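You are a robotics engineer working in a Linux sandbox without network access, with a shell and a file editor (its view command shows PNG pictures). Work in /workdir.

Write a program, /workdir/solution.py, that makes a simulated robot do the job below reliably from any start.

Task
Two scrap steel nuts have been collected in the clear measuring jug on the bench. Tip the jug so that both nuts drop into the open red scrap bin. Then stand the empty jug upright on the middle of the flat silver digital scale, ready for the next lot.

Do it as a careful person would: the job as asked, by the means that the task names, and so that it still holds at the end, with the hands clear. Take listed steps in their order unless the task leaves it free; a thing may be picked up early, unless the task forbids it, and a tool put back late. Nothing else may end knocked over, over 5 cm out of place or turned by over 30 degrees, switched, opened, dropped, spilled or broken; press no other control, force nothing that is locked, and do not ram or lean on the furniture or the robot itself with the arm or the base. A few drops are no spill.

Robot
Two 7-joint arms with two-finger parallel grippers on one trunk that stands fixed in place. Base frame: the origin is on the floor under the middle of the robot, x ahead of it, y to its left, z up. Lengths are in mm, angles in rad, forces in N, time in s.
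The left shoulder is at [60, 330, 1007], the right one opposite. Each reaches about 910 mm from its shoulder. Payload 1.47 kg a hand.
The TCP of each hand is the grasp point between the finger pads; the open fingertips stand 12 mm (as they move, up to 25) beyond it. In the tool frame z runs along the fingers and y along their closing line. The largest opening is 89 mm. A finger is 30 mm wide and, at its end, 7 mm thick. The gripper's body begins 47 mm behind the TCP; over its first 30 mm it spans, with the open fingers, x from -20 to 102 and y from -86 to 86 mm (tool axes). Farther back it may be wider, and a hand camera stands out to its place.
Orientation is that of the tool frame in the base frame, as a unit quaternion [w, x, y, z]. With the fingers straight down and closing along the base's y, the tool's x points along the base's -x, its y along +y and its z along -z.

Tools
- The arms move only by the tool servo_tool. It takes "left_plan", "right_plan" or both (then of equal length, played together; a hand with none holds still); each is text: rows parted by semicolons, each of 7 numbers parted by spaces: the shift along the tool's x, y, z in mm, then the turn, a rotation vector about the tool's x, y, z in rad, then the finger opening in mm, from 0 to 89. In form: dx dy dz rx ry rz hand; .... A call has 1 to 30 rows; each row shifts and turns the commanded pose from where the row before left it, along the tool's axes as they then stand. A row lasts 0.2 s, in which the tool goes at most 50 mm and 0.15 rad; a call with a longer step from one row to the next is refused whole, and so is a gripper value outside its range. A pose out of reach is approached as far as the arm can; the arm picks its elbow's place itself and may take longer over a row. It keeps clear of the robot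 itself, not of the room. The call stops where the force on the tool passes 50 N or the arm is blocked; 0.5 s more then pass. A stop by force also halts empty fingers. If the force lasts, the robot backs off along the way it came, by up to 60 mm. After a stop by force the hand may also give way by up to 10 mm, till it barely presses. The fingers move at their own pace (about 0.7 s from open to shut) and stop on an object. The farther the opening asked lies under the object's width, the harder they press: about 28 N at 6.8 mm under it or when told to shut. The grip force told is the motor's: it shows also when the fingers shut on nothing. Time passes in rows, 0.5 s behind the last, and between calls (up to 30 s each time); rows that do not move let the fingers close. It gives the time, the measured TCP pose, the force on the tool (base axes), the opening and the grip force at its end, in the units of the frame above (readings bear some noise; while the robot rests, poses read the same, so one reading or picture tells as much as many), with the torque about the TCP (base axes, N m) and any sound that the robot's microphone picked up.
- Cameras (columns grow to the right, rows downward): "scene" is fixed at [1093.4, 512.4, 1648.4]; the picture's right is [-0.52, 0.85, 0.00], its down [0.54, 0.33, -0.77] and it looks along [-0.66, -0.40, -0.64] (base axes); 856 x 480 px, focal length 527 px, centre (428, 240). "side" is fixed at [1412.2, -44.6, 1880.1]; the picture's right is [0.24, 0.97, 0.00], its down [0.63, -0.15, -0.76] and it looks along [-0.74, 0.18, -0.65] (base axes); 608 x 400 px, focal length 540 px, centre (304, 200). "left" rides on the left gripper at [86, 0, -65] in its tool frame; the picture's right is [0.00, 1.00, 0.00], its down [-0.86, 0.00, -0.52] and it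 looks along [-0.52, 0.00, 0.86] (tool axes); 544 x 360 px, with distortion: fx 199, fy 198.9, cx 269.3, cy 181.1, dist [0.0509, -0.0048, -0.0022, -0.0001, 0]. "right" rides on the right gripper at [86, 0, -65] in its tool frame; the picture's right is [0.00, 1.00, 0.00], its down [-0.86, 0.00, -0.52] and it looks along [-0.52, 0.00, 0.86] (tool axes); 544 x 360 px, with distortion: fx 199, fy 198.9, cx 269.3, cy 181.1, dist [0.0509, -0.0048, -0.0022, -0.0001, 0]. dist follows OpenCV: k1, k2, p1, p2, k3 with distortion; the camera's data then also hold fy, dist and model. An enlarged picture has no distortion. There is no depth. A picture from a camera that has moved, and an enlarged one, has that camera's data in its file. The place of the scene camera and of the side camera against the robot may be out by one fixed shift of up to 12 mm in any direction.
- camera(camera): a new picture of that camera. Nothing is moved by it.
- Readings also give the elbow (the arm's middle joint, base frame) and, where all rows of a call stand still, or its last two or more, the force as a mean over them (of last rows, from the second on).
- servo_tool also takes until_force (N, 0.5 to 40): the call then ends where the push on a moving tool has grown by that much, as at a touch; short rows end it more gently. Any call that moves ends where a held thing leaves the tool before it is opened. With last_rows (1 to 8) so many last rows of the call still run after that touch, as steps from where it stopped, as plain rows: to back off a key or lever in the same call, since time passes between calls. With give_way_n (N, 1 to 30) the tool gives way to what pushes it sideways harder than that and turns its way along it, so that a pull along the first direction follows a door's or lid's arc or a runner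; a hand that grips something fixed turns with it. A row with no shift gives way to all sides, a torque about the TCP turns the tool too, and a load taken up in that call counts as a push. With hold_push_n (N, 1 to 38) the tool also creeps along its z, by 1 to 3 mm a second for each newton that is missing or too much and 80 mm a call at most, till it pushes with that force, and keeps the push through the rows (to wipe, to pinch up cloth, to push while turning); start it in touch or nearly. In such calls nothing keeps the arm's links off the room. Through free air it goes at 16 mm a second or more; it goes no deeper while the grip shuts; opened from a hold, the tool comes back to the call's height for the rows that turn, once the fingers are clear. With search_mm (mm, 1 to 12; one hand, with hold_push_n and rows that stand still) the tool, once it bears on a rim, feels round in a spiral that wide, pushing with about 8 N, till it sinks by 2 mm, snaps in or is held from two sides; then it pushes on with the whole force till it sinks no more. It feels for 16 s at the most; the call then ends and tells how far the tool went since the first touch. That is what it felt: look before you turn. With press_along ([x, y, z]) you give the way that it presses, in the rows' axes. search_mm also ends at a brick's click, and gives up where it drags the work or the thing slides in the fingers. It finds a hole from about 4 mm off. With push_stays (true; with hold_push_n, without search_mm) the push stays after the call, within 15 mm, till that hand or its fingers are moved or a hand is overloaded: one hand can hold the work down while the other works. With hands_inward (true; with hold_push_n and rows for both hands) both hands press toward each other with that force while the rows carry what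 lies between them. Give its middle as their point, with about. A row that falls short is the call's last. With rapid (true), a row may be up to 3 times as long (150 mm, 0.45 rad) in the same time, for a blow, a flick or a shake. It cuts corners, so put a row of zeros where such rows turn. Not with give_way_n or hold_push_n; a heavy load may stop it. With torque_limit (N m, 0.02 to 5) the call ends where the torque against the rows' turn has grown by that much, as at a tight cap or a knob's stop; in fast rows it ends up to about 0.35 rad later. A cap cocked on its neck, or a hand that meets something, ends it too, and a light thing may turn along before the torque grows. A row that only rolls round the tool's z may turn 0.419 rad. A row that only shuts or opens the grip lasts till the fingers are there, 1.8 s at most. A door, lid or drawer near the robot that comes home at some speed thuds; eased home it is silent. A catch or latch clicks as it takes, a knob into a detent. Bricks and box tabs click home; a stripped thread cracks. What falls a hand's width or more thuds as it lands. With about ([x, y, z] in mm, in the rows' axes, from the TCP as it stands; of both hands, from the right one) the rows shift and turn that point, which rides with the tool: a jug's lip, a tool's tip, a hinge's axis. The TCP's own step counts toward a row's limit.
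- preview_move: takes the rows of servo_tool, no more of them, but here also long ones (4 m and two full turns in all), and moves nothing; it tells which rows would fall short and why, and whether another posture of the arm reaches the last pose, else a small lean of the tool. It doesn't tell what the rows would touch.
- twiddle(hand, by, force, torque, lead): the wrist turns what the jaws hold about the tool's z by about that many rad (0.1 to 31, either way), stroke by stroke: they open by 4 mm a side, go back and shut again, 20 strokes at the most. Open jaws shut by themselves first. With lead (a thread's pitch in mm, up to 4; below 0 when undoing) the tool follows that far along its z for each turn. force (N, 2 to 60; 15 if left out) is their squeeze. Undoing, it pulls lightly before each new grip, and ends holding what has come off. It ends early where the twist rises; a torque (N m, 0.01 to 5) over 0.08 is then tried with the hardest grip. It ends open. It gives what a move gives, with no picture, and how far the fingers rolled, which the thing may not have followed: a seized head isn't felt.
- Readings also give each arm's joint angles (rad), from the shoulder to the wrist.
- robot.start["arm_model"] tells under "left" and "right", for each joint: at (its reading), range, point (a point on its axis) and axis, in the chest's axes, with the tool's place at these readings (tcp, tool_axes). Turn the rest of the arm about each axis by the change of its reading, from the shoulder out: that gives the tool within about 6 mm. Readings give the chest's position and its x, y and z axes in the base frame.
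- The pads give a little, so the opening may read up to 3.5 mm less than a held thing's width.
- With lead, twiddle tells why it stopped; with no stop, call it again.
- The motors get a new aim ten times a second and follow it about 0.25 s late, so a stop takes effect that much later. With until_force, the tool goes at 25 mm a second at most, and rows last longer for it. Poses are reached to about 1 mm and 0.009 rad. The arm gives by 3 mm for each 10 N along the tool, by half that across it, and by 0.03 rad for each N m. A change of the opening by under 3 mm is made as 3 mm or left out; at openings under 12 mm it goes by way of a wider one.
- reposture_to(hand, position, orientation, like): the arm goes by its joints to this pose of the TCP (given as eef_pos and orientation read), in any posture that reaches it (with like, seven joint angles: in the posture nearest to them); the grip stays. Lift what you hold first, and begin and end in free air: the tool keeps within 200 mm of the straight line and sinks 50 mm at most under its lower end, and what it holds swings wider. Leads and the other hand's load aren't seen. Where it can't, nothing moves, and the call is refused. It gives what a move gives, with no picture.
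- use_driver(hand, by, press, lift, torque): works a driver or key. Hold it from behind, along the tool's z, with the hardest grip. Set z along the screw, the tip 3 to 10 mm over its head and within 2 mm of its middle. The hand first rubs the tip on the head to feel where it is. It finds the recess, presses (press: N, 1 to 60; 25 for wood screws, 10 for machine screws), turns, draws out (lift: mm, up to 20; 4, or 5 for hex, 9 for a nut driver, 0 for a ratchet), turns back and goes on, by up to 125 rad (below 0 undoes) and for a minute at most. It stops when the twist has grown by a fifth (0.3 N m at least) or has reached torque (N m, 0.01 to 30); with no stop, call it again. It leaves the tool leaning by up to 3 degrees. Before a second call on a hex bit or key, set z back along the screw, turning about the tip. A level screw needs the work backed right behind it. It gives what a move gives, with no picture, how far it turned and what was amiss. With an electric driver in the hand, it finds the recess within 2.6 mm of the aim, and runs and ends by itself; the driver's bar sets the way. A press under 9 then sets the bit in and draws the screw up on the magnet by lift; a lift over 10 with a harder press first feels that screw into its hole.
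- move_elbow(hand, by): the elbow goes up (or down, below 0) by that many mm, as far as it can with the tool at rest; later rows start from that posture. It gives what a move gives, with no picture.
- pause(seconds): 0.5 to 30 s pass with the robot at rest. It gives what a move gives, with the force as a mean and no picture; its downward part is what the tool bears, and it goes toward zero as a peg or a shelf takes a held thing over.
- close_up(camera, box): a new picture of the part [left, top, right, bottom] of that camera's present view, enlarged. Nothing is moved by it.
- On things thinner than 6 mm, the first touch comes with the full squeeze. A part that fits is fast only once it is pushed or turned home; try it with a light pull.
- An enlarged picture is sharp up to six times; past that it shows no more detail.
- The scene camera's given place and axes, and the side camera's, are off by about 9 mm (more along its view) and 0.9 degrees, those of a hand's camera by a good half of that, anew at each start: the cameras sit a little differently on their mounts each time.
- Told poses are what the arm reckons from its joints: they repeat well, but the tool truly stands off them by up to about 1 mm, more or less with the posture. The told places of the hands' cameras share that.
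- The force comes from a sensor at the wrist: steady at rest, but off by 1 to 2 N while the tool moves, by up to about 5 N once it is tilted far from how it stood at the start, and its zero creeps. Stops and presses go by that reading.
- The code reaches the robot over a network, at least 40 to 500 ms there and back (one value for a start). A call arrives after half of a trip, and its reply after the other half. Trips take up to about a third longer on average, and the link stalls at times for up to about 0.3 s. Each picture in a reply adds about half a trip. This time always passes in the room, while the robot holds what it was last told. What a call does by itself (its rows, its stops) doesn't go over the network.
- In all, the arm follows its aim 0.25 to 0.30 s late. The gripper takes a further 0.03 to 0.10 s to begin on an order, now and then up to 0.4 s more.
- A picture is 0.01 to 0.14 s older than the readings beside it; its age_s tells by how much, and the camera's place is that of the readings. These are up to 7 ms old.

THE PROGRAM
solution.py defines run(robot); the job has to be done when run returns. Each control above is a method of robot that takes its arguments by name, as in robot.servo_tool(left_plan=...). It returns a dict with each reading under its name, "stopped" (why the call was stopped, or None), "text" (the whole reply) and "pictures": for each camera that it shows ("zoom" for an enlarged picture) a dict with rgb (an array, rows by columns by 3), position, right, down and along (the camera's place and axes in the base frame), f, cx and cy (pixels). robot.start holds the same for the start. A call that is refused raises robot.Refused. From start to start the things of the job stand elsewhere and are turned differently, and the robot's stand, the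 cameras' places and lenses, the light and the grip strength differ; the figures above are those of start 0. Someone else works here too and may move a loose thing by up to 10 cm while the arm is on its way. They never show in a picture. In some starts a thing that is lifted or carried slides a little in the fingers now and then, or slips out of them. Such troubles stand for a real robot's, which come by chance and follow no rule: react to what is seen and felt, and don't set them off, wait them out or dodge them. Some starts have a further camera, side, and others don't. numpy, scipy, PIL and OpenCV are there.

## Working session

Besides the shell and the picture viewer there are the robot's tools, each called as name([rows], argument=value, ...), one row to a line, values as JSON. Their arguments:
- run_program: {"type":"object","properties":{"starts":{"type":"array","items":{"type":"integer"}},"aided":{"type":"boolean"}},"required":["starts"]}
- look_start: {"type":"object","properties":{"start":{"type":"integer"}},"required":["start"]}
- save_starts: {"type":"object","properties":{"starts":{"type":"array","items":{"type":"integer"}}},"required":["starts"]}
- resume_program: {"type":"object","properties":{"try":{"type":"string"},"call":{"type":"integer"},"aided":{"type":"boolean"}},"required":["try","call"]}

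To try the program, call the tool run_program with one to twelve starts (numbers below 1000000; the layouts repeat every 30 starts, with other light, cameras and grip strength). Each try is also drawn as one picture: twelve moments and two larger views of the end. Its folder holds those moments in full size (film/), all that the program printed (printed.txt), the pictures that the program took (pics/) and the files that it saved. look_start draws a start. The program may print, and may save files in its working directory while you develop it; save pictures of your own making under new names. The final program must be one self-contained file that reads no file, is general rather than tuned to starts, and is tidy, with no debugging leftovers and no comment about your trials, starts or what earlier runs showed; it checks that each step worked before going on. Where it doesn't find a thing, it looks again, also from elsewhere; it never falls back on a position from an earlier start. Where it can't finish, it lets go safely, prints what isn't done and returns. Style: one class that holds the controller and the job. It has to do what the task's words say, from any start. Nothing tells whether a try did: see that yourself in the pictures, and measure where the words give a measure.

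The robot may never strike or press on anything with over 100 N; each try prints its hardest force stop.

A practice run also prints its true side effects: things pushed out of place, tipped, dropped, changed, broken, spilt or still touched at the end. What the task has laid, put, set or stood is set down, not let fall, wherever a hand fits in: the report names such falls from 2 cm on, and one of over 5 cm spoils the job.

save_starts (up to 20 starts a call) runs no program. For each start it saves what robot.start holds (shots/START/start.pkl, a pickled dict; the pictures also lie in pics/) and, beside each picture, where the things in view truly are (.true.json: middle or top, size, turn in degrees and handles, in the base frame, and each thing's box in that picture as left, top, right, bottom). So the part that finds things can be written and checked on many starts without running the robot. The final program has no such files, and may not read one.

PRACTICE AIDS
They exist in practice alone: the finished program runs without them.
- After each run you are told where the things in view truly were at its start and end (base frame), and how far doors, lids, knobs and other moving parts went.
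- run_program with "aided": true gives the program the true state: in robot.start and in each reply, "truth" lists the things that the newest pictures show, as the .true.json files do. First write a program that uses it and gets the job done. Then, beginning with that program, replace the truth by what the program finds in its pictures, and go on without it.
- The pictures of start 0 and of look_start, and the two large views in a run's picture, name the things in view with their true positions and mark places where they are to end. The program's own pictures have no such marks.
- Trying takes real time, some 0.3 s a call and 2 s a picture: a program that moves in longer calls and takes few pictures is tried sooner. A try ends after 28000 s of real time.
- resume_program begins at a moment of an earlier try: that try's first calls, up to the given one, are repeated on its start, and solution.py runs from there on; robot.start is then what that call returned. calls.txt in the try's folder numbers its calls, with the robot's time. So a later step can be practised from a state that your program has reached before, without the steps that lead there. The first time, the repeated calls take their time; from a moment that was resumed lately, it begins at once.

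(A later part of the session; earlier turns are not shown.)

```bash
cd /workdir; mkdir -p dev; cat > dev/summ.py <<'E'
import pickle, json, glob, sys, os, numpy as np
def truth(s):
    T={}
    for f in sorted(glob.glob(f'/workdir/shots/{s}/pics/*.true.json')):
        for t in json.load(open(f))['things']:
            n=t['name']
            if 'nut' in n: n+=str(t['centre'])
            T.setdefault(n,t)
    return T
if __name__=='__main__':
  for s in sorted(int(x) for x in os.listdir('/workdir/shots')):
    d=pickle.load(open(f'/workdir/shots/{s}/start.pkl','rb'))
    T=truth(s)
    print(s, list(d['pictures']), d['left_eef_pos'], d['right_eef_pos'], d['chest position'])
    for n,t in T.items():
        print('    ',n[:14], t.get('centre',t.get('top')), t.get('size'), t.get('yaw'), t.get('handles'), t.get('foot_top_z'))
E
python3 dev/summ.py
```

```text
0 ['scene', 'right', 'left', 'side'] [216.3, 236.1, 1342.1] [387.9, -52.5, 1236.2] [-0.0, 0.0, 1007.1]
     measuring jug [635.0, 411.0, 922.0] [173.0, 120.0, 145.0] 180.0 [[555.0, 411.0, 930.0]] [850.0, 995.0]
     scrap bin [735.0, 187.0, 912.0] [150.0, 235.0, 125.0] -91.0 [[621.0, 188.0, 915.0]] [850.0, 975.0]
     M16 nut[630.0, [630.0, 411.0, 860.0] [28.0, 24.0, 13.0] -90.0 None [854.0, 867.0]
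     M16 nut[670.0, [670.0, 411.0, 860.0] [28.0, 24.0, 13.0] -90.0 None [854.0, 867.0]
     kitchen scale  [658.0, 1.0, 868.0] [146.0, 140.0] -90.0 None None
     kitchen scale  [554.0, -54.0, 869.0] None None [[554.0, -54.0, 871.0]] None
1 ['scene', 'right', 'left', 'side'] [250.4, 199.2, 1327.8] [318.1, -37.0, 1260.3] [-0.1, 0.1, 1006.8]
     measuring jug [685.0, 353.0, 922.0] [173.0, 120.0, 145.0] 180.0 [[605.0, 353.0, 930.0]] [850.0, 995.0]
     scrap bin [683.0, 157.0, 912.0] [150.0, 235.0, 125.0] 93.0 [[797.0, 164.0, 915.0]] [850.0, 975.0]
     M16 nut[680.0, [680.0, 353.0, 860.0] [28.0, 24.0, 13.0] -90.0 None [854.0, 867.0]
     M16 nut[720.0, [720.0, 353.0, 860.0] [28.0, 24.0, 13.0] -90.0 None [854.0, 867.0]
     kitchen scale  [708.0, -57.0, 868.0] [146.0, 140.0] -90.0 None None
2 ['scene', 'right', 'left', 'side'] [332.8, 207.0, 1236.2] [312.9, -68.4, 1236.0] [-0.0, 0.1, 1007.1]
     measuring jug [635.0, 205.0, 922.0] [173.0, 120.0, 145.0] 180.0 [[555.0, 205.0, 930.0]] [850.0, 995.0]
     scrap bin [724.0, 43.0, 912.0] [150.0, 235.0, 125.0] -89.0 [[610.0, 41.0, 915.0]] [850.0, 975.0]
     M16 nut[630.0, [630.0, 205.0, 860.0] [28.0, 24.0, 13.0] -90.0 None [854.0, 867.0]
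     M16 nut[670.0, [670.0, 205.0, 860.0] [28.0, 24.0, 13.0] -90.0 None [854.0, 867.0]
     kitchen scale  [658.0, -205.0, 868.0] [146.0, 140.0] -90.0 None None
3 ['scene', 'right', 'left', 'side'] [203.3, 247.6, 1325.8] [319.8, 26.9, 1261.8] [-0.0, 0.0, 1007.3]
     measuring jug [635.0, 421.0, 922.0] [173.0, 120.0, 145.0] 180.0 [[555.0, 421.0, 930.0]] [850.0, 995.0]
     scrap bin [680.0, 265.0, 912.0] [150.0, 235.0, 125.0] -89.0 [[566.0, 262.0, 915.0]] [850.0, 975.0]
     M16 nut[630.0, [630.0, 421.0, 860.0] [28.0, 24.0, 13.0] -90.0 None [854.0, 867.0]
     M16 nut[670.0, [670.0, 421.0, 860.0] [28.0, 24.0, 13.0] -90.0 None [854.0, 867.0]
     kitchen scale  [658.0, 11.0, 868.0] [146.0, 140.0] -90.0 None None
4 ['scene', 'right', 'left', 'side'] [258.1, 295.0, 1297.9] [317.9, -40.9, 1235.8] [-0.1, 0.2, 1007.1]
     measuring jug [635.0, 407.0, 922.0] [173.0, 120.0, 145.0] 180.0 [[555.0, 407.0, 930.0]] [850.0, 995.0]
     scrap bin [700.0, 197.0, 912.0] [150.0, 235.0, 125.0] -90.0 [[586.0, 197.0, 915.0]] [850.0, 975.0]
     M16 nut[630.0, [630.0, 407.0, 860.0] [28.0, 24.0, 13.0] -90.0 None [854.0, 867.0]
     M16 nut[670.0, [670.0, 407.0, 860.0] [28.0, 24.0, 13.0] -90.0 None [854.0, 867.0]
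     kitchen scale  [658.0, -3.0, 868.0] [146.0, 140.0] -90.0 None None
     kitchen scale  [554.0, -58.0, 869.0] None None [[554.0, -58.0, 871.0]] None
5 ['scene', 'right', 'left', 'side'] [348.8, 177.4, 1272.3] [371.7, -122.2, 1236.0] [-0.1, -0.0, 1007.0]
     measuring jug [635.0, 173.0, 922.0] [173.0, 120.0, 145.0] 180.0 [[555.0, 173.0, 930.0]] [850.0, 995.0]
     scrap bin [722.0, -13.0, 912.0] [150.0, 235.0, 125.0] 74.0 [[832.0, -45.0, 915.0]] [850.0, 975.0]
     M16 nut[630.0, [630.0, 173.0, 860.0] [28.0, 24.0, 13.0] -90.0 None [854.0, 867.0]
     M16 nut[670.0, [670.0, 173.0, 860.0] [28.0, 24.0, 13.0] -90.0 None [854.0, 867.0]
     kitchen scale  [658.0, -237.0, 868.0] [146.0, 140.0] -90.0 None None
     kitchen scale  [554.0, -292.0, 869.0] None None [[554.0, -292.0, 871.0]] None
6 ['scene', 'right', 'left', 'side'] [334.1, 204.6, 1235.8] [378.5, -99.6, 1236.1] [-0.1, -0.0, 1006.8]
     measuring jug [487.0, 129.0, 922.0] [173.0, 120.0, 145.0] -135.0 [[430.0, 72.0, 930.0]] [850.0, 995.0]
     scrap bin [704.0, 99.0, 912.0] [150.0, 235.0, 125.0] -49.0 [[618.0, 23.0, 915.0]] [850.0, 975.0]
     M16 nut[483.0, [483.0, 125.0, 860.0] [28.0, 24.0, 13.0] -45.0 None [854.0, 867.0]
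     M16 nut[511.0, [511.0, 153.0, 860.0] [28.0, 24.0, 13.0] -45.0 None [854.0, 867.0]
     kitchen scale  [793.0, -145.0, 868.0] [146.0, 140.0] -45.0 None None
7 ['scene', 'right', 'left', 'side'] [303.2, 349.6, 1289.8] [318.2, 37.6, 1235.9] [0.0, 0.1, 1006.9]
     measuring jug [635.0, 456.0, 922.0] [173.0, 120.0, 145.0] 180.0 [[555.0, 456.0, 930.0]] [850.0, 995.0]
     scrap bin [663.0, 246.0, 912.0] [150.0, 235.0, 125.0] -95.0 [[549.0, 255.0, 915.0]] [850.0, 975.0]
     M16 nut[630.0, [630.0, 456.0, 860.0] [28.0, 24.0, 13.0] -90.0 None [854.0, 867.0]
     M16 nut[670.0, [670.0, 456.0, 860.0] [28.0, 24.0, 13.0] -90.0 None [854.0, 867.0]
     kitchen scale  [658.0, 46.0, 868.0] [146.0, 140.0] -90.0 None None
     kitchen scale  [554.0, -9.0, 869.0] None None [[554.0, -9.0, 871.0]] None
8 ['scene', 'right', 'left', 'side'] [316.2, 231.1, 1280.8] [319.9, -10.1, 1260.9] [0.0, -0.1, 1007.1]
     measuring jug [635.0, 378.0, 922.0] [173.0, 120.0, 145.0] 180.0 [[555.0, 378.0, 930.0]] [850.0, 995.0]
     scrap bin [695.0, 181.0, 912.0] [150.0, 235.0, 125.0] -70.0 [[587.0, 142.0, 915.0]] [850.0, 975.0]
     M16 nut[630.0, [630.0, 378.0, 860.0] [28.0, 24.0, 13.0] -90.0 None [854.0, 867.0]
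     M16 nut[670.0, [670.0, 378.0, 860.0] [28.0, 24.0, 13.0] -90.0 None [854.0, 867.0]
     kitchen scale  [658.0, -32.0, 868.0] [146.0, 140.0] -90.0 None None
9 ['scene', 'right', 'left', 'side'] [279.7, 155.8, 1301.6] [314.7, -61.3, 1235.7] [-0.0, -0.0, 1007.0]
     measuring jug [635.0, 288.0, 922.0] [173.0, 120.0, 145.0] 180.0 [[555.0, 288.0, 930.0]] [850.0, 995.0]
     scrap bin [636.0, 90.0, 912.0] [150.0, 235.0, 125.0] 72.0 [[745.0, 54.0, 915.0]] [850.0, 975.0]
     M16 nut[630.0, [630.0, 288.0, 860.0] [28.0, 24.0, 13.0] -90.0 None [854.0, 867.0]
     M16 nut[670.0, [670.0, 288.0, 860.0] [28.0, 24.0, 13.0] -90.0 None [854.0, 867.0]
     kitchen scale  [658.0, -122.0, 868.0] [146.0, 140.0] -90.0 None None
10 ['scene', 'right', 'left'] [280.6, 272.9, 1257.7] [320.4, -9.4, 1262.3] [0.1, -0.2, 1007.0]
     measuring jug [635.0, 435.0, 922.0] [173.0, 120.0, 145.0] 180.0 [[555.0, 435.0, 930.0]] [850.0, 995.0]
     scrap bin [722.0, 237.0, 912.0] [150.0, 235.0, 125.0] -98.0 [[609.0, 254.0, 915.0]] [850.0, 975.0]
     M16 nut[630.0, [630.0, 435.0, 860.0] [28.0, 24.0, 13.0] -90.0 None [854.0, 867.0]
     M16 nut[670.0, [670.0, 435.0, 860.0] [28.0, 24.0, 13.0] -90.0 None [854.0, 867.0]
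     kitchen scale  [658.0, 25.0, 868.0] [146.0, 140.0] -90.0 None None
11 ['scene', 'right', 'left', 'side'] [334.4, 204.2, 1235.7] [317.8, -41.1, 1236.2] [0.0, 0.1, 1007.1]
     measuring jug [635.0, 293.0, 922.0] [173.0, 120.0, 145.0] 180.0 [[555.0, 293.0, 930.0]] [850.0, 995.0]
     scrap bin [672.0, 115.0, 912.0] [150.0, 235.0, 125.0] 77.0 [[784.0, 89.0, 915.0]] [850.0, 975.0]
     M16 nut[630.0, [630.0, 293.0, 860.0] [28.0, 24.0, 13.0] -90.0 None [854.0, 867.0]
     M16 nut[670.0, [670.0, 293.0, 860.0] [28.0, 24.0, 13.0] -90.0 None [854.0, 867.0]
     kitchen scale  [658.0, -117.0, 868.0] [146.0, 140.0] -90.0 None None
12 ['scene', 'right', 'left', 'side'] [275.9, 163.5, 1303.2] [377.9, -100.4, 1236.6] [0.1, -0.0, 1007.0]
     measuring jug [635.0, 193.0, 922.0] [173.0, 120.0, 145.0] 180.0 [[555.0, 193.0, 930.0]] [850.0, 995.0]
     scrap bin [674.0, -4.0, 912.0] [150.0, 235.0, 125.0] -103.0 [[562.0, 21.0, 915.0]] [850.0, 975.0]
     M16 nut[630.0, [630.0, 193.0, 860.0] [28.0, 24.0, 13.0] -90.0 None [854.0, 867.0]
     M16 nut[670.0, [670.0, 193.0, 860.0] [28.0, 24.0, 13.0] -90.0 None [854.0, 867.0]
     kitchen scale  [658.0, -217.0, 868.0] [146.0, 140.0] -90.0 None None
     kitchen scale  [554.0, -272.0, 869.0] None None [[554.0, -272.0, 871.0]] None
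13 ['scene', 'right', 'left', 'side'] [275.1, 278.6, 1308.2] [319.5, -24.3, 1265.9] [0.1, 0.1, 1006.9]
     measuring jug [635.0, 349.0, 922.0] [173.0, 120.0, 145.0] 180.0 [[555.0, 349.0, 930.0]] [850.0, 995.0]
     scrap bin [605.0, 149.0, 912.0] [150.0, 235.0, 125.0] 91.0 [[720.0, 151.0, 915.0]] [850.0, 975.0]
     M16 nut[630.0, [630.0, 349.0, 860.0] [28.0, 24.0, 13.0] -90.0 None [854.0, 867.0]
     M16 nut[670.0, [670.0, 349.0, 860.0] [28.0, 24.0, 13.0] -90.0 None [854.0, 867.0]
     kitchen scale  [658.0, -61.0, 868.0] [146.0, 140.0] -90.0 None None
14 ['scene', 'right', 'left', 'side'] [268.1, 174.1, 1294.9] [310.0, -80.8, 1282.9] [-0.0, -0.1, 1007.0]
     measuring jug [685.0, 254.0, 922.0] [173.0, 120.0, 145.0] 180.0 [[605.0, 254.0, 930.0]] [850.0, 995.0]
     scrap bin [711.0, 68.0, 912.0] [150.0, 235.0, 125.0] 105.0 [[822.0, 97.0, 915.0]] [850.0, 975.0]
     M16 nut[680.0, [680.0, 254.0, 860.0] [28.0, 24.0, 13.0] -90.0 None [854.0, 867.0]
     M16 nut[720.0, [720.0, 254.0, 860.0] [28.0, 24.0, 13.0] -90.0 None [854.0, 867.0]
     kitchen scale  [708.0, -156.0, 868.0] [146.0, 140.0] -90.0 None None
15 ['scene', 'right', 'left', 'side'] [244.3, 304.9, 1267.9] [462.5, -6.9, 1235.8] [0.0, -0.0, 1006.9]
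     measuring jug [685.0, 452.0, 922.0] [173.0, 120.0, 145.0] 180.0 [[605.0, 452.0, 930.0]] [850.0, 995.0]
     scrap bin [750.0, 242.0, 912.0] [150.0, 235.0, 125.0] -90.0 [[636.0, 242.0, 915.0]] [850.0, 975.0]
     M16 nut[680.0, [680.0, 452.0, 860.0] [28.0, 24.0, 13.0] -90.0 None [854.0, 867.0]
     M16 nut[720.0, [720.0, 452.0, 860.0] [28.0, 24.0, 13.0] -90.0 None [854.0, 867.0]
     kitchen scale  [708.0, 42.0, 868.0] [146.0, 140.0] -90.0 None None
     kitchen scale  [604.0, -13.0, 869.0] None None [[604.0, -13.0, 871.0]] None
     kitchen scale [690.0, 42.0, 859.0] [170.0, 220.0, 18.0] -90.0 None [850.0, 868.0]
16 ['scene', 'right', 'left', 'side'] [353.2, 168.2, 1255.7] [365.6, -140.6, 1236.1] [-0.0, 0.0, 1007.0]
     measuring jug [685.0, 239.0, 922.0] [173.0, 120.0, 145.0] 180.0 [[605.0, 239.0, 930.0]] [850.0, 995.0]
     scrap bin [812.0, 50.0, 912.0] [150.0, 235.0, 125.0] -113.0 [[707.0, 95.0, 915.0]] [850.0, 975.0]
     M16 nut[680.0, [680.0, 239.0, 860.0] [28.0, 24.0, 13.0] -90.0 None [854.0, 867.0]
     M16 nut[720.0, [720.0, 239.0, 860.0] [28.0, 24.0, 13.0] -90.0 None [854.0, 867.0]
     kitchen scale  [708.0, -171.0, 868.0] [146.0, 140.0] -90.0 None None
     kitchen scale  [604.0, -226.0, 869.0] None None [[604.0, -226.0, 871.0]] None
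17 ['scene', 'right', 'left', 'side'] [272.1, 169.8, 1294.6] [368.4, -132.6, 1236.0] [0.1, -0.1, 1007.1]
     measuring jug [727.0, 200.0, 922.0] [173.0, 120.0, 145.0] 180.0 [[647.0, 200.0, 930.0]] [850.0, 995.0]
     scrap bin [685.0, 7.0, 912.0] [150.0, 235.0, 125.0] -112.0 [[579.0, 51.0, 915.0]] [850.0, 975.0]
     M16 nut[722.0, [722.0, 200.0, 860.0] [28.0, 24.0, 13.0] -90.0 None [854.0, 867.0]
     M16 nut[762.0, [762.0, 200.0, 860.0] [28.0, 24.0, 13.0] -90.0 None [854.0, 867.0]
     kitchen scale  [750.0, -210.0, 868.0] [146.0, 140.0] -90.0 None None
18 ['scene', 'right', 'left', 'side'] [324.3, 219.7, 1235.8] [319.3, -23.8, 1235.8] [-0.1, -0.0, 1007.0]
     measuring jug [635.0, 338.0, 922.0] [173.0, 120.0, 145.0] 180.0 [[555.0, 338.0, 930.0]] [850.0, 995.0]
     scrap bin [753.0, 155.0, 912.0] [150.0, 235.0, 125.0] -89.0 [[639.0, 152.0, 915.0]] [850.0, 975.0]
     M16 nut[630.0, [630.0, 338.0, 860.0] [28.0, 24.0, 13.0] -90.0 None [854.0, 867.0]
     M16 nut[670.0, [670.0, 338.0, 860.0] [28.0, 24.0, 13.0] -90.0 None [854.0, 867.0]
     kitchen scale  [658.0, -72.0, 868.0] [146.0, 140.0] -90.0 None None
     kitchen scale  [554.0, -127.0, 869.0] None None [[554.0, -127.0, 871.0]] None
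19 ['scene', 'right', 'left'] [305.1, 245.5, 1272.6] [459.0, -59.7, 1235.8] [0.0, 0.1, 1006.9]
     measuring jug [685.0, 323.0, 922.0] [173.0, 120.0, 145.0] 180.0 [[605.0, 323.0, 930.0]] [850.0, 995.0]
     scrap bin [725.0, 86.0, 912.0] [150.0, 235.0, 125.0] 90.0 [[840.0, 86.0, 915.0]] [850.0, 975.0]
     M16 nut[680.0, [680.0, 323.0, 860.0] [28.0, 24.0, 13.0] -90.0 None [854.0, 867.0]
     M16 nut[720.0, [720.0, 323.0, 860.0] [28.0, 24.0, 13.0] -90.0 None [854.0, 867.0]
     kitchen scale  [708.0, -87.0, 868.0] [146.0, 140.0] -90.0 None None
     kitchen scale  [604.0, -142.0, 869.0] None None [[604.0, -142.0, 871.0]] None
     kitchen scale [690.0, -87.0, 859.0] [170.0, 220.0, 18.0] -90.0 None [850.0, 868.0]
20 ['scene', 'right', 'left', 'side'] [334.5, 204.3, 1235.4] [376.7, -106.5, 1236.0] [0.0, 0.0, 1007.1]
     measuring jug [635.0, 199.0, 922.0] [173.0, 120.0, 145.0] 180.0 [[555.0, 199.0, 930.0]] [850.0, 995.0]
     scrap bin [700.0, -11.0, 912.0] [150.0, 235.0, 125.0] -90.0 [[585.0, -11.0, 915.0]] [850.0, 975.0]
     M16 nut[630.0, [630.0, 199.0, 860.0] [28.0, 24.0, 13.0] -90.0 None [854.0, 867.0]
     M16 nut[670.0, [670.0, 199.0, 860.0] [28.0, 24.0, 13.0] -90.0 None [854.0, 867.0]
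     kitchen scale  [658.0, -211.0, 868.0] [146.0, 140.0] -90.0 None None
     kitchen scale  [554.0, -266.0, 869.0] None None [[554.0, -266.0, 871.0]] None
21 ['scene', 'right', 'left', 'side'] [230.6, 222.3, 1310.2] [319.5, -22.5, 1270.5] [-0.1, 0.2, 1007.1]
     measuring jug [685.0, 422.0, 922.0] [173.0, 120.0, 145.0] 180.0 [[605.0, 422.0, 930.0]] [850.0, 995.0]
     scrap bin [722.0, 254.0, 912.0] [150.0, 235.0, 125.0] -101.0 [[610.0, 275.0, 915.0]] [850.0, 975.0]
     M16 nut[680.0, [680.0, 422.0, 860.0] [28.0, 24.0, 13.0] -90.0 None [854.0, 867.0]
     M16 nut[720.0, [720.0, 422.0, 860.0] [28.0, 24.0, 13.0] -90.0 None [854.0, 867.0]
     kitchen scale  [708.0, 12.0, 868.0] [146.0, 140.0] -90.0 None None
22 ['scene', 'right', 'left', 'side'] [270.8, 282.5, 1236.0] [315.6, -58.1, 1236.1] [-0.1, 0.0, 1007.0]
     measuring jug [635.0, 357.0, 922.0] [173.0, 120.0, 145.0] 180.0 [[555.0, 357.0, 930.0]] [850.0, 995.0]
     scrap bin [694.0, 188.0, 912.0] [150.0, 235.0, 125.0] 83.0 [[808.0, 174.0, 915.0]] [850.0, 975.0]
     M16 nut[630.0, [630.0, 357.0, 860.0] [28.0, 24.0, 13.0] -90.0 None [854.0, 867.0]
     M16 nut[670.0, [670.0, 357.0, 860.0] [28.0, 24.0, 13.0] -90.0 None [854.0, 867.0]
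     kitchen scale  [658.0, -53.0, 868.0] [146.0, 140.0] -90.0 None None
     kitchen scale  [554.0, -108.0, 869.0] None None [[554.0, -108.0, 871.0]] None
23 ['scene', 'right', 'left', 'side'] [236.9, 215.2, 1340.1] [320.5, 2.3, 1235.8] [0.0, -0.2, 1007.2]
     measuring jug [635.0, 405.0, 922.0] [173.0, 120.0, 145.0] 180.0 [[555.0, 405.0, 930.0]] [850.0, 995.0]
     scrap bin [759.0, 205.0, 912.0] [150.0, 235.0, 125.0] -100.0 [[646.0, 226.0, 915.0]] [850.0, 975.0]
     M16 nut[630.0, [630.0, 405.0, 860.0] [28.0, 24.0, 13.0] -90.0 None [854.0, 867.0]
     M16 nut[670.0, [670.0, 405.0, 860.0] [28.0, 24.0, 13.0] -90.0 None [854.0, 867.0]
     kitchen scale  [658.0, -5.0, 868.0] [146.0, 140.0] -90.0 None None
     kitchen scale  [554.0, -60.0, 869.0] None None [[554.0, -60.0, 871.0]] None
24 ['scene', 'right', 'left', 'side'] [343.9, 186.9, 1235.9] [314.2, -62.4, 1282.6] [-0.0, 0.0, 1007.0]
     measuring jug [724.0, 250.0, 922.0] [173.0, 120.0, 145.0] 180.0 [[644.0, 250.0, 930.0]] [850.0, 995.0]
     scrap bin [675.0, 76.0, 912.0] [150.0, 235.0, 125.0] 104.0 [[786.0, 105.0, 915.0]] [850.0, 975.0]
     M16 nut[719.0, [719.0, 250.0, 860.0] [28.0, 24.0, 13.0] -90.0 None [854.0, 867.0]
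     M16 nut[759.0, [759.0, 250.0, 860.0] [28.0, 24.0, 13.0] -90.0 None [854.0, 867.0]
     kitchen scale  [747.0, -160.0, 868.0] [146.0, 140.0] -90.0 None None
25 ['scene', 'right', 'left', 'side'] [258.7, 188.2, 1325.7] [378.6, -100.5, 1235.9] [0.0, -0.1, 1006.9]
     measuring jug [635.0, 292.0, 922.0] [173.0, 120.0, 145.0] 180.0 [[555.0, 292.0, 930.0]] [850.0, 995.0]
     scrap bin [627.0, 110.0, 912.0] [150.0, 235.0, 125.0] 77.0 [[739.0, 85.0, 915.0]] [850.0, 975.0]
     M16 nut[630.0, [630.0, 292.0, 860.0] [28.0, 24.0, 13.0] -90.0 None [854.0, 867.0]
     M16 nut[670.0, [670.0, 292.0, 860.0] [28.0, 24.0, 13.0] -90.0 None [854.0, 867.0]
     kitchen scale  [658.0, -118.0, 868.0] [146.0, 140.0] -90.0 None None
     kitchen scale  [554.0, -173.0, 869.0] None None [[554.0, -173.0, 871.0]] None
26 ['scene', 'right', 'left', 'side'] [336.9, 199.3, 1274.9] [293.5, -129.2, 1269.9] [0.1, 0.0, 1007.0]
     measuring jug [635.0, 199.0, 922.0] [173.0, 120.0, 145.0] 180.0 [[555.0, 199.0, 930.0]] [850.0, 995.0]
     scrap bin [721.0, -26.0, 912.0] [150.0, 235.0, 125.0] 96.0 [[835.0, -15.0, 915.0]] [850.0, 975.0]
     M16 nut[630.0, [630.0, 199.0, 860.0] [28.0, 24.0, 13.0] -90.0 None [854.0, 867.0]
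     M16 nut[670.0, [670.0, 199.0, 860.0] [28.0, 24.0, 13.0] -90.0 None [854.0, 867.0]
     kitchen scale  [658.0, -211.0, 868.0] [146.0, 140.0] -90.0 None None
27 ['scene', 'right', 'left', 'side'] [239.7, 211.4, 1343.4] [461.9, -36.2, 1236.0] [0.1, -0.1, 1007.0]
     measuring jug [635.0, 394.0, 922.0] [173.0, 120.0, 145.0] 180.0 [[555.0, 394.0, 930.0]] [850.0, 995.0]
     scrap bin [721.0, 209.0, 912.0] [150.0, 235.0, 125.0] 91.0 [[836.0, 212.0, 915.0]] [850.0, 975.0]
     M16 nut[630.0, [630.0, 394.0, 860.0] [28.0, 24.0, 13.0] -90.0 None [854.0, 867.0]
     M16 nut[670.0, [670.0, 394.0, 860.0] [28.0, 24.0, 13.0] -90.0 None [854.0, 867.0]
     kitchen scale  [658.0, -16.0, 868.0] [146.0, 140.0] -90.0 None None
     kitchen scale  [554.0, -71.0, 869.0] None None [[554.0, -71.0, 871.0]] None
     kitchen scale [640.0, -16.0, 859.0] [170.0, 220.0, 18.0] -90.0 None [850.0, 868.0]
28 ['scene', 'right', 'left', 'side'] [329.2, 325.6, 1273.9] [318.3, 37.3, 1236.0] [-0.1, 0.2, 1006.9]
     measuring jug [635.0, 453.0, 922.0] [173.0, 120.0, 145.0] 180.0 [[555.0, 453.0, 930.0]] [850.0, 995.0]
     scrap bin [615.0, 260.0, 912.0] [150.0, 235.0, 125.0] 88.0 [[729.0, 256.0, 915.0]] [850.0, 975.0]
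     M16 nut[630.0, [630.0, 453.0, 860.0] [28.0, 24.0, 13.0] -90.0 None [854.0, 867.0]
     M16 nut[670.0, [670.0, 453.0, 860.0] [28.0, 24.0, 13.0] -90.0 None [854.0, 867.0]
     kitchen scale  [658.0, 43.0, 868.0] [146.0, 140.0] -90.0 None None
     kitchen scale  [554.0, -12.0, 869.0] None None [[554.0, -12.0, 871.0]] None
29 ['scene', 'right', 'left', 'side'] [262.1, 184.4, 1325.6] [459.2, -53.9, 1236.3] [-0.0, 0.1, 1007.0]
     measuring jug [635.0, 334.0, 922.0] [173.0, 120.0, 145.0] 180.0 [[555.0, 334.0, 930.0]] [850.0, 995.0]
     scrap bin [768.0, 133.0, 912.0] [150.0, 235.0, 125.0] 108.0 [[877.0, 168.0, 915.0]] [850.0, 975.0]
     M16 nut[630.0, [630.0, 334.0, 860.0] [28.0, 24.0, 13.0] -90.0 None [854.0, 867.0]
     M16 nut[670.0, [670.0, 334.0, 860.0] [28.0, 24.0, 13.0] -90.0 None [854.0, 867.0]
     kitchen scale  [658.0, -76.0, 868.0] [146.0, 140.0] -90.0 None None
     kitchen scale  [554.0, -131.0, 869.0] None None [[554.0, -131.0, 871.0]] None
     kitchen scale [640.0, -76.0, 859.0] [170.0, 220.0, 18.0] -90.0 None [850.0, 868.0]
30 ['scene', 'right', 'left', 'side'] [190.6, 593.7, 1304.4] [317.9, -39.9, 1260.9] [-0.0, -0.0, 1007.0]
     measuring jug [635.0, 411.0, 922.0] [173.0, 120.0, 145.0] 180.0 [[555.0, 411.0, 930.0]] [850.0, 995.0]
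     scrap bin [735.0, 187.0, 912.0] [150.0, 235.0, 125.0] -91.0 [[621.0, 188.0, 915.0]] [850.0, 975.0]
     M16 nut[630.0, [630.0, 411.0, 860.0] [28.0, 24.0, 13.0] -90.0 None [854.0, 867.0]
     M16 nut[670.0, [670.0, 411.0, 860.0] [28.0, 24.0, 13.0] -90.0 None [854.0, 867.0]
     kitchen scale  [658.0, 1.0, 868.0] [146.0, 140.0] -90.0 None None
31 ['scene', 'right', 'left', 'side'] [210.5, 582.2, 1235.9] [459.5, -55.1, 1235.8] [-0.0, -0.1, 1006.9]
     measuring jug [685.0, 353.0, 922.0] [173.0, 120.0, 145.0] 180.0 [[605.0, 353.0, 930.0]] [850.0, 995.0]
     scrap bin [683.0, 157.0, 912.0] [150.0, 235.0, 125.0] 93.0 [[797.0, 164.0, 915.0]] [850.0, 975.0]
     M16 nut[680.0, [680.0, 353.0, 860.0] [28.0, 24.0, 13.0] -90.0 None [854.0, 867.0]
     M16 nut[720.0, [720.0, 353.0, 860.0] [28.0, 24.0, 13.0] -90.0 None [854.0, 867.0]
     kitchen scale  [708.0, -57.0, 868.0] [146.0, 140.0] -90.0 None None
     kitchen scale  [604.0, -112.0, 869.0] None None [[604.0, -112.0, 871.0]] None
     kitchen scale [690.0, -57.0, 859.0] [170.0, 220.0, 18.0] -90.0 None [850.0, 868.0]
32 ['scene', 'right', 'left', 'side'] [350.6, 173.9, 1236.1] [298.9, -116.1, 1302.8] [-0.2, -0.0, 1006.9]
     measuring jug [635.0, 205.0, 922.0] [173.0, 120.0, 145.0] 180.0 [[555.0, 205.0, 930.0]] [850.0, 995.0]
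     scrap bin [724.0, 43.0, 912.0] [150.0, 235.0, 125.0] -89.0 [[610.0, 41.0, 915.0]] [850.0, 975.0]
     M16 nut[630.0, [630.0, 205.0, 860.0] [28.0, 24.0, 13.0] -90.0 None [854.0, 867.0]
     M16 nut[670.0, [670.0, 205.0, 860.0] [28.0, 24.0, 13.0] -90.0 None [854.0, 867.0]
     kitchen scale  [658.0, -205.0, 868.0] [146.0, 140.0] -90.0 None None
33 ['scene', 'right', 'left', 'side'] [232.9, 219.9, 1342.7] [320.0, -20.2, 1235.9] [0.0, 0.2, 1006.9]
     measuring jug [635.0, 421.0, 922.0] [173.0, 120.0, 145.0] 180.0 [[555.0, 421.0, 930.0]] [850.0, 995.0]
     scrap bin [680.0, 265.0, 912.0] [150.0, 235.0, 125.0] -89.0 [[566.0, 262.0, 915.0]] [850.0, 975.0]
     M16 nut[630.0, [630.0, 421.0, 860.0] [28.0, 24.0, 13.0] -90.0 None [854.0, 867.0]
     M16 nut[670.0, [670.0, 421.0, 860.0] [28.0, 24.0, 13.0] -90.0 None [854.0, 867.0]
     kitchen scale  [658.0, 11.0, 868.0] [146.0, 140.0] -90.0 None None
     kitchen scale  [554.0, -44.0, 869.0] None None [[554.0, -44.0, 871.0]] None
34 ['scene', 'right', 'left', 'side'] [313.0, 340.8, 1258.1] [460.5, -47.9, 1235.9] [0.1, 0.0, 1007.0]
     measuring jug [635.0, 407.0, 922.0] [173.0, 120.0, 145.0] 180.0 [[555.0, 407.0, 930.0]] [850.0, 995.0]
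     scrap bin [700.0, 197.0, 912.0] [150.0, 235.0, 125.0] -90.0 [[586.0, 197.0, 915.0]] [850.0, 975.0]
     M16 nut[630.0, [630.0, 407.0, 860.0] [28.0, 24.0, 13.0] -90.0 None [854.0, 867.0]
     M16 nut[670.0, [670.0, 407.0, 860.0] [28.0, 24.0, 13.0] -90.0 None [854.0, 867.0]
     kitchen scale  [658.0, -3.0, 868.0] [146.0, 140.0] -90.0 None None
     kitchen scale  [554.0, -58.0, 869.0] None None [[554.0, -58.0, 871.0]] None
     kitchen scale [640.0, -3.0, 859.0] [170.0, 220.0, 18.0] -90.0 None [850.0, 868.0]
35 ['scene', 'right', 'left', 'side'] [345.8, 183.3, 1236.0] [350.1, -174.8, 1271.0] [-0.0, 0.0, 1007.1]
     measuring jug [635.0, 173.0, 922.0] [173.0, 120.0, 145.0] 180.0 [[555.0, 173.0, 930.0]] [850.0, 995.0]
     scrap bin [722.0, -13.0, 912.0] [150.0, 235.0, 125.0] 74.0 [[832.0, -45.0, 915.0]] [850.0, 975.0]
     M16 nut[630.0, [630.0, 173.0, 860.0] [28.0, 24.0, 13.0] -90.0 None [854.0, 867.0]
     M16 nut[670.0, [670.0, 173.0, 860.0] [28.0, 24.0, 13.0] -90.0 None [854.0, 867.0]
     kitchen scale  [658.0, -237.0, 868.0] [146.0, 140.0] -90.0 None None
36 ['scene', 'right', 'left', 'side'] [350.6, 174.8, 1236.2] [300.5, -111.8, 1280.8] [0.1, -0.2, 1006.9]
     measuring jug [487.0, 129.0, 922.0] [173.0, 120.0, 145.0] -135.0 [[430.0, 72.0, 930.0]] [850.0, 995.0]
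     scrap bin [704.0, 99.0, 912.0] [150.0, 235.0, 125.0] -49.0 [[618.0, 24.0, 915.0]] [850.0, 975.0]
     M16 nut[483.0, [483.0, 125.0, 860.0] [28.0, 24.0, 13.0] -45.0 None [854.0, 867.0]
     M16 nut[511.0, [511.0, 154.0, 860.0] [28.0, 24.0, 13.0] -45.0 None [854.0, 867.0]
     kitchen scale  [793.0, -145.0, 868.0] [146.0, 140.0] -45.0 None None
37 ['scene', 'right', 'left', 'side'] [218.3, 234.5, 1316.0] [320.2, 6.5, 1236.4] [-0.0, -0.0, 1007.0]
     measuring jug [635.0, 456.0, 922.0] [173.0, 120.0, 145.0] 180.0 [[555.0, 456.0, 930.0]] [850.0, 995.0]
     scrap bin [663.0, 246.0, 912.0] [150.0, 235.0, 125.0] -95.0 [[549.0, 255.0, 915.0]] [850.0, 975.0]
     M16 nut[630.0, [630.0, 456.0, 860.0] [28.0, 24.0, 13.0] -90.0 None [854.0, 867.0]
     M16 nut[670.0, [670.0, 456.0, 860.0] [28.0, 24.0, 13.0] -90.0 None [854.0, 867.0]
     kitchen scale  [658.0, 46.0, 868.0] [146.0, 140.0] -90.0 None None
     kitchen scale  [554.0, -9.0, 869.0] None None [[554.0, -9.0, 871.0]] None
38 ['scene', 'right', 'left', 'side'] [258.8, 189.1, 1320.4] [460.1, -51.2, 1236.1] [0.1, 0.1, 1007.1]
     measuring jug [635.0, 378.0, 922.0] [173.0, 120.0, 145.0] 180.0 [[555.0, 378.0, 930.0]] [850.0, 995.0]
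     scrap bin [695.0, 181.0, 912.0] [150.0, 235.0, 125.0] -70.0 [[587.0, 142.0, 915.0]] [850.0, 975.0]
     M16 nut[630.0, [630.0, 378.0, 860.0] [28.0, 24.0, 13.0] -90.0 None [854.0, 867.0]
     M16 nut[670.0, [670.0, 378.0, 860.0] [28.0, 24.0, 13.0] -90.0 None [854.0, 867.0]
     kitchen scale  [658.0, -32.0, 868.0] [146.0, 140.0] -90.0 None None
     kitchen scale  [554.0, -87.0, 869.0] None None [[554.0, -87.0, 871.0]] None
     kitchen scale [640.0, -32.0, 859.0] [170.0, 220.0, 18.0] -90.0 None [850.0, 868.0]
39 ['scene', 'right', 'left', 'side'] [253.9, 194.8, 1316.8] [315.3, -58.2, 1268.0] [-0.0, -0.0, 1007.2]
     measuring jug [635.0, 288.0, 922.0] [173.0, 120.0, 145.0] 180.0 [[555.0, 288.0, 930.0]] [850.0, 995.0]
     scrap bin [636.0, 90.0, 912.0] [150.0, 235.0, 125.0] 72.0 [[745.0, 54.0, 915.0]] [850.0, 975.0]
     M16 nut[630.0, [630.0, 288.0, 860.0] [28.0, 24.0, 13.0] -90.0 None [854.0, 867.0]
     M16 nut[670.0, [670.0, 288.0, 860.0] [28.0, 24.0, 13.0] -90.0 None [854.0, 867.0]
     kitchen scale  [658.0, -122.0, 868.0] [146.0, 140.0] -90.0 None None
```

```bash
cd /workdir; cat > dev/mont.py <<'E'
import pickle, sys, numpy as np, cv2
cam=sys.argv[1]; ss=[int(x) for x in sys.argv[3:]]; out=sys.argv[2]
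ims=[]
for s in ss:
    d=pickle.load(open(f'/workdir/shots/{s}/start.pkl','rb'))
    if cam not in d['pictures']: continue
    im=cv2.resize(d['pictures'][cam]['rgb'][:,:,::-1],(640,380),interpolation=cv2.INTER_AREA).copy()
    cv2.putText(im,str(s),(5,25),0,0.9,(0,255,255),2)
    ims.append(im)
while len(ims)%3: ims.append(ims[0]*0)
cv2.imwrite(out,np.vstack([np.hstack(ims[i:i+3]) for i in range(0,len(ims),3)]))
E
python3 dev/mont.py scene dev/m1.png 0 1 2 3 4 5 6 7 8 9 10 11; python3 dev/mont.py scene dev/m2.png 12 13 14 15 16 17 18 19 20 21 22 23;  python3 dev/mont.py left dev/m3.png 0 1 2 3 4 5 6 7 8 9 10 11
```

```text
(no output)
```

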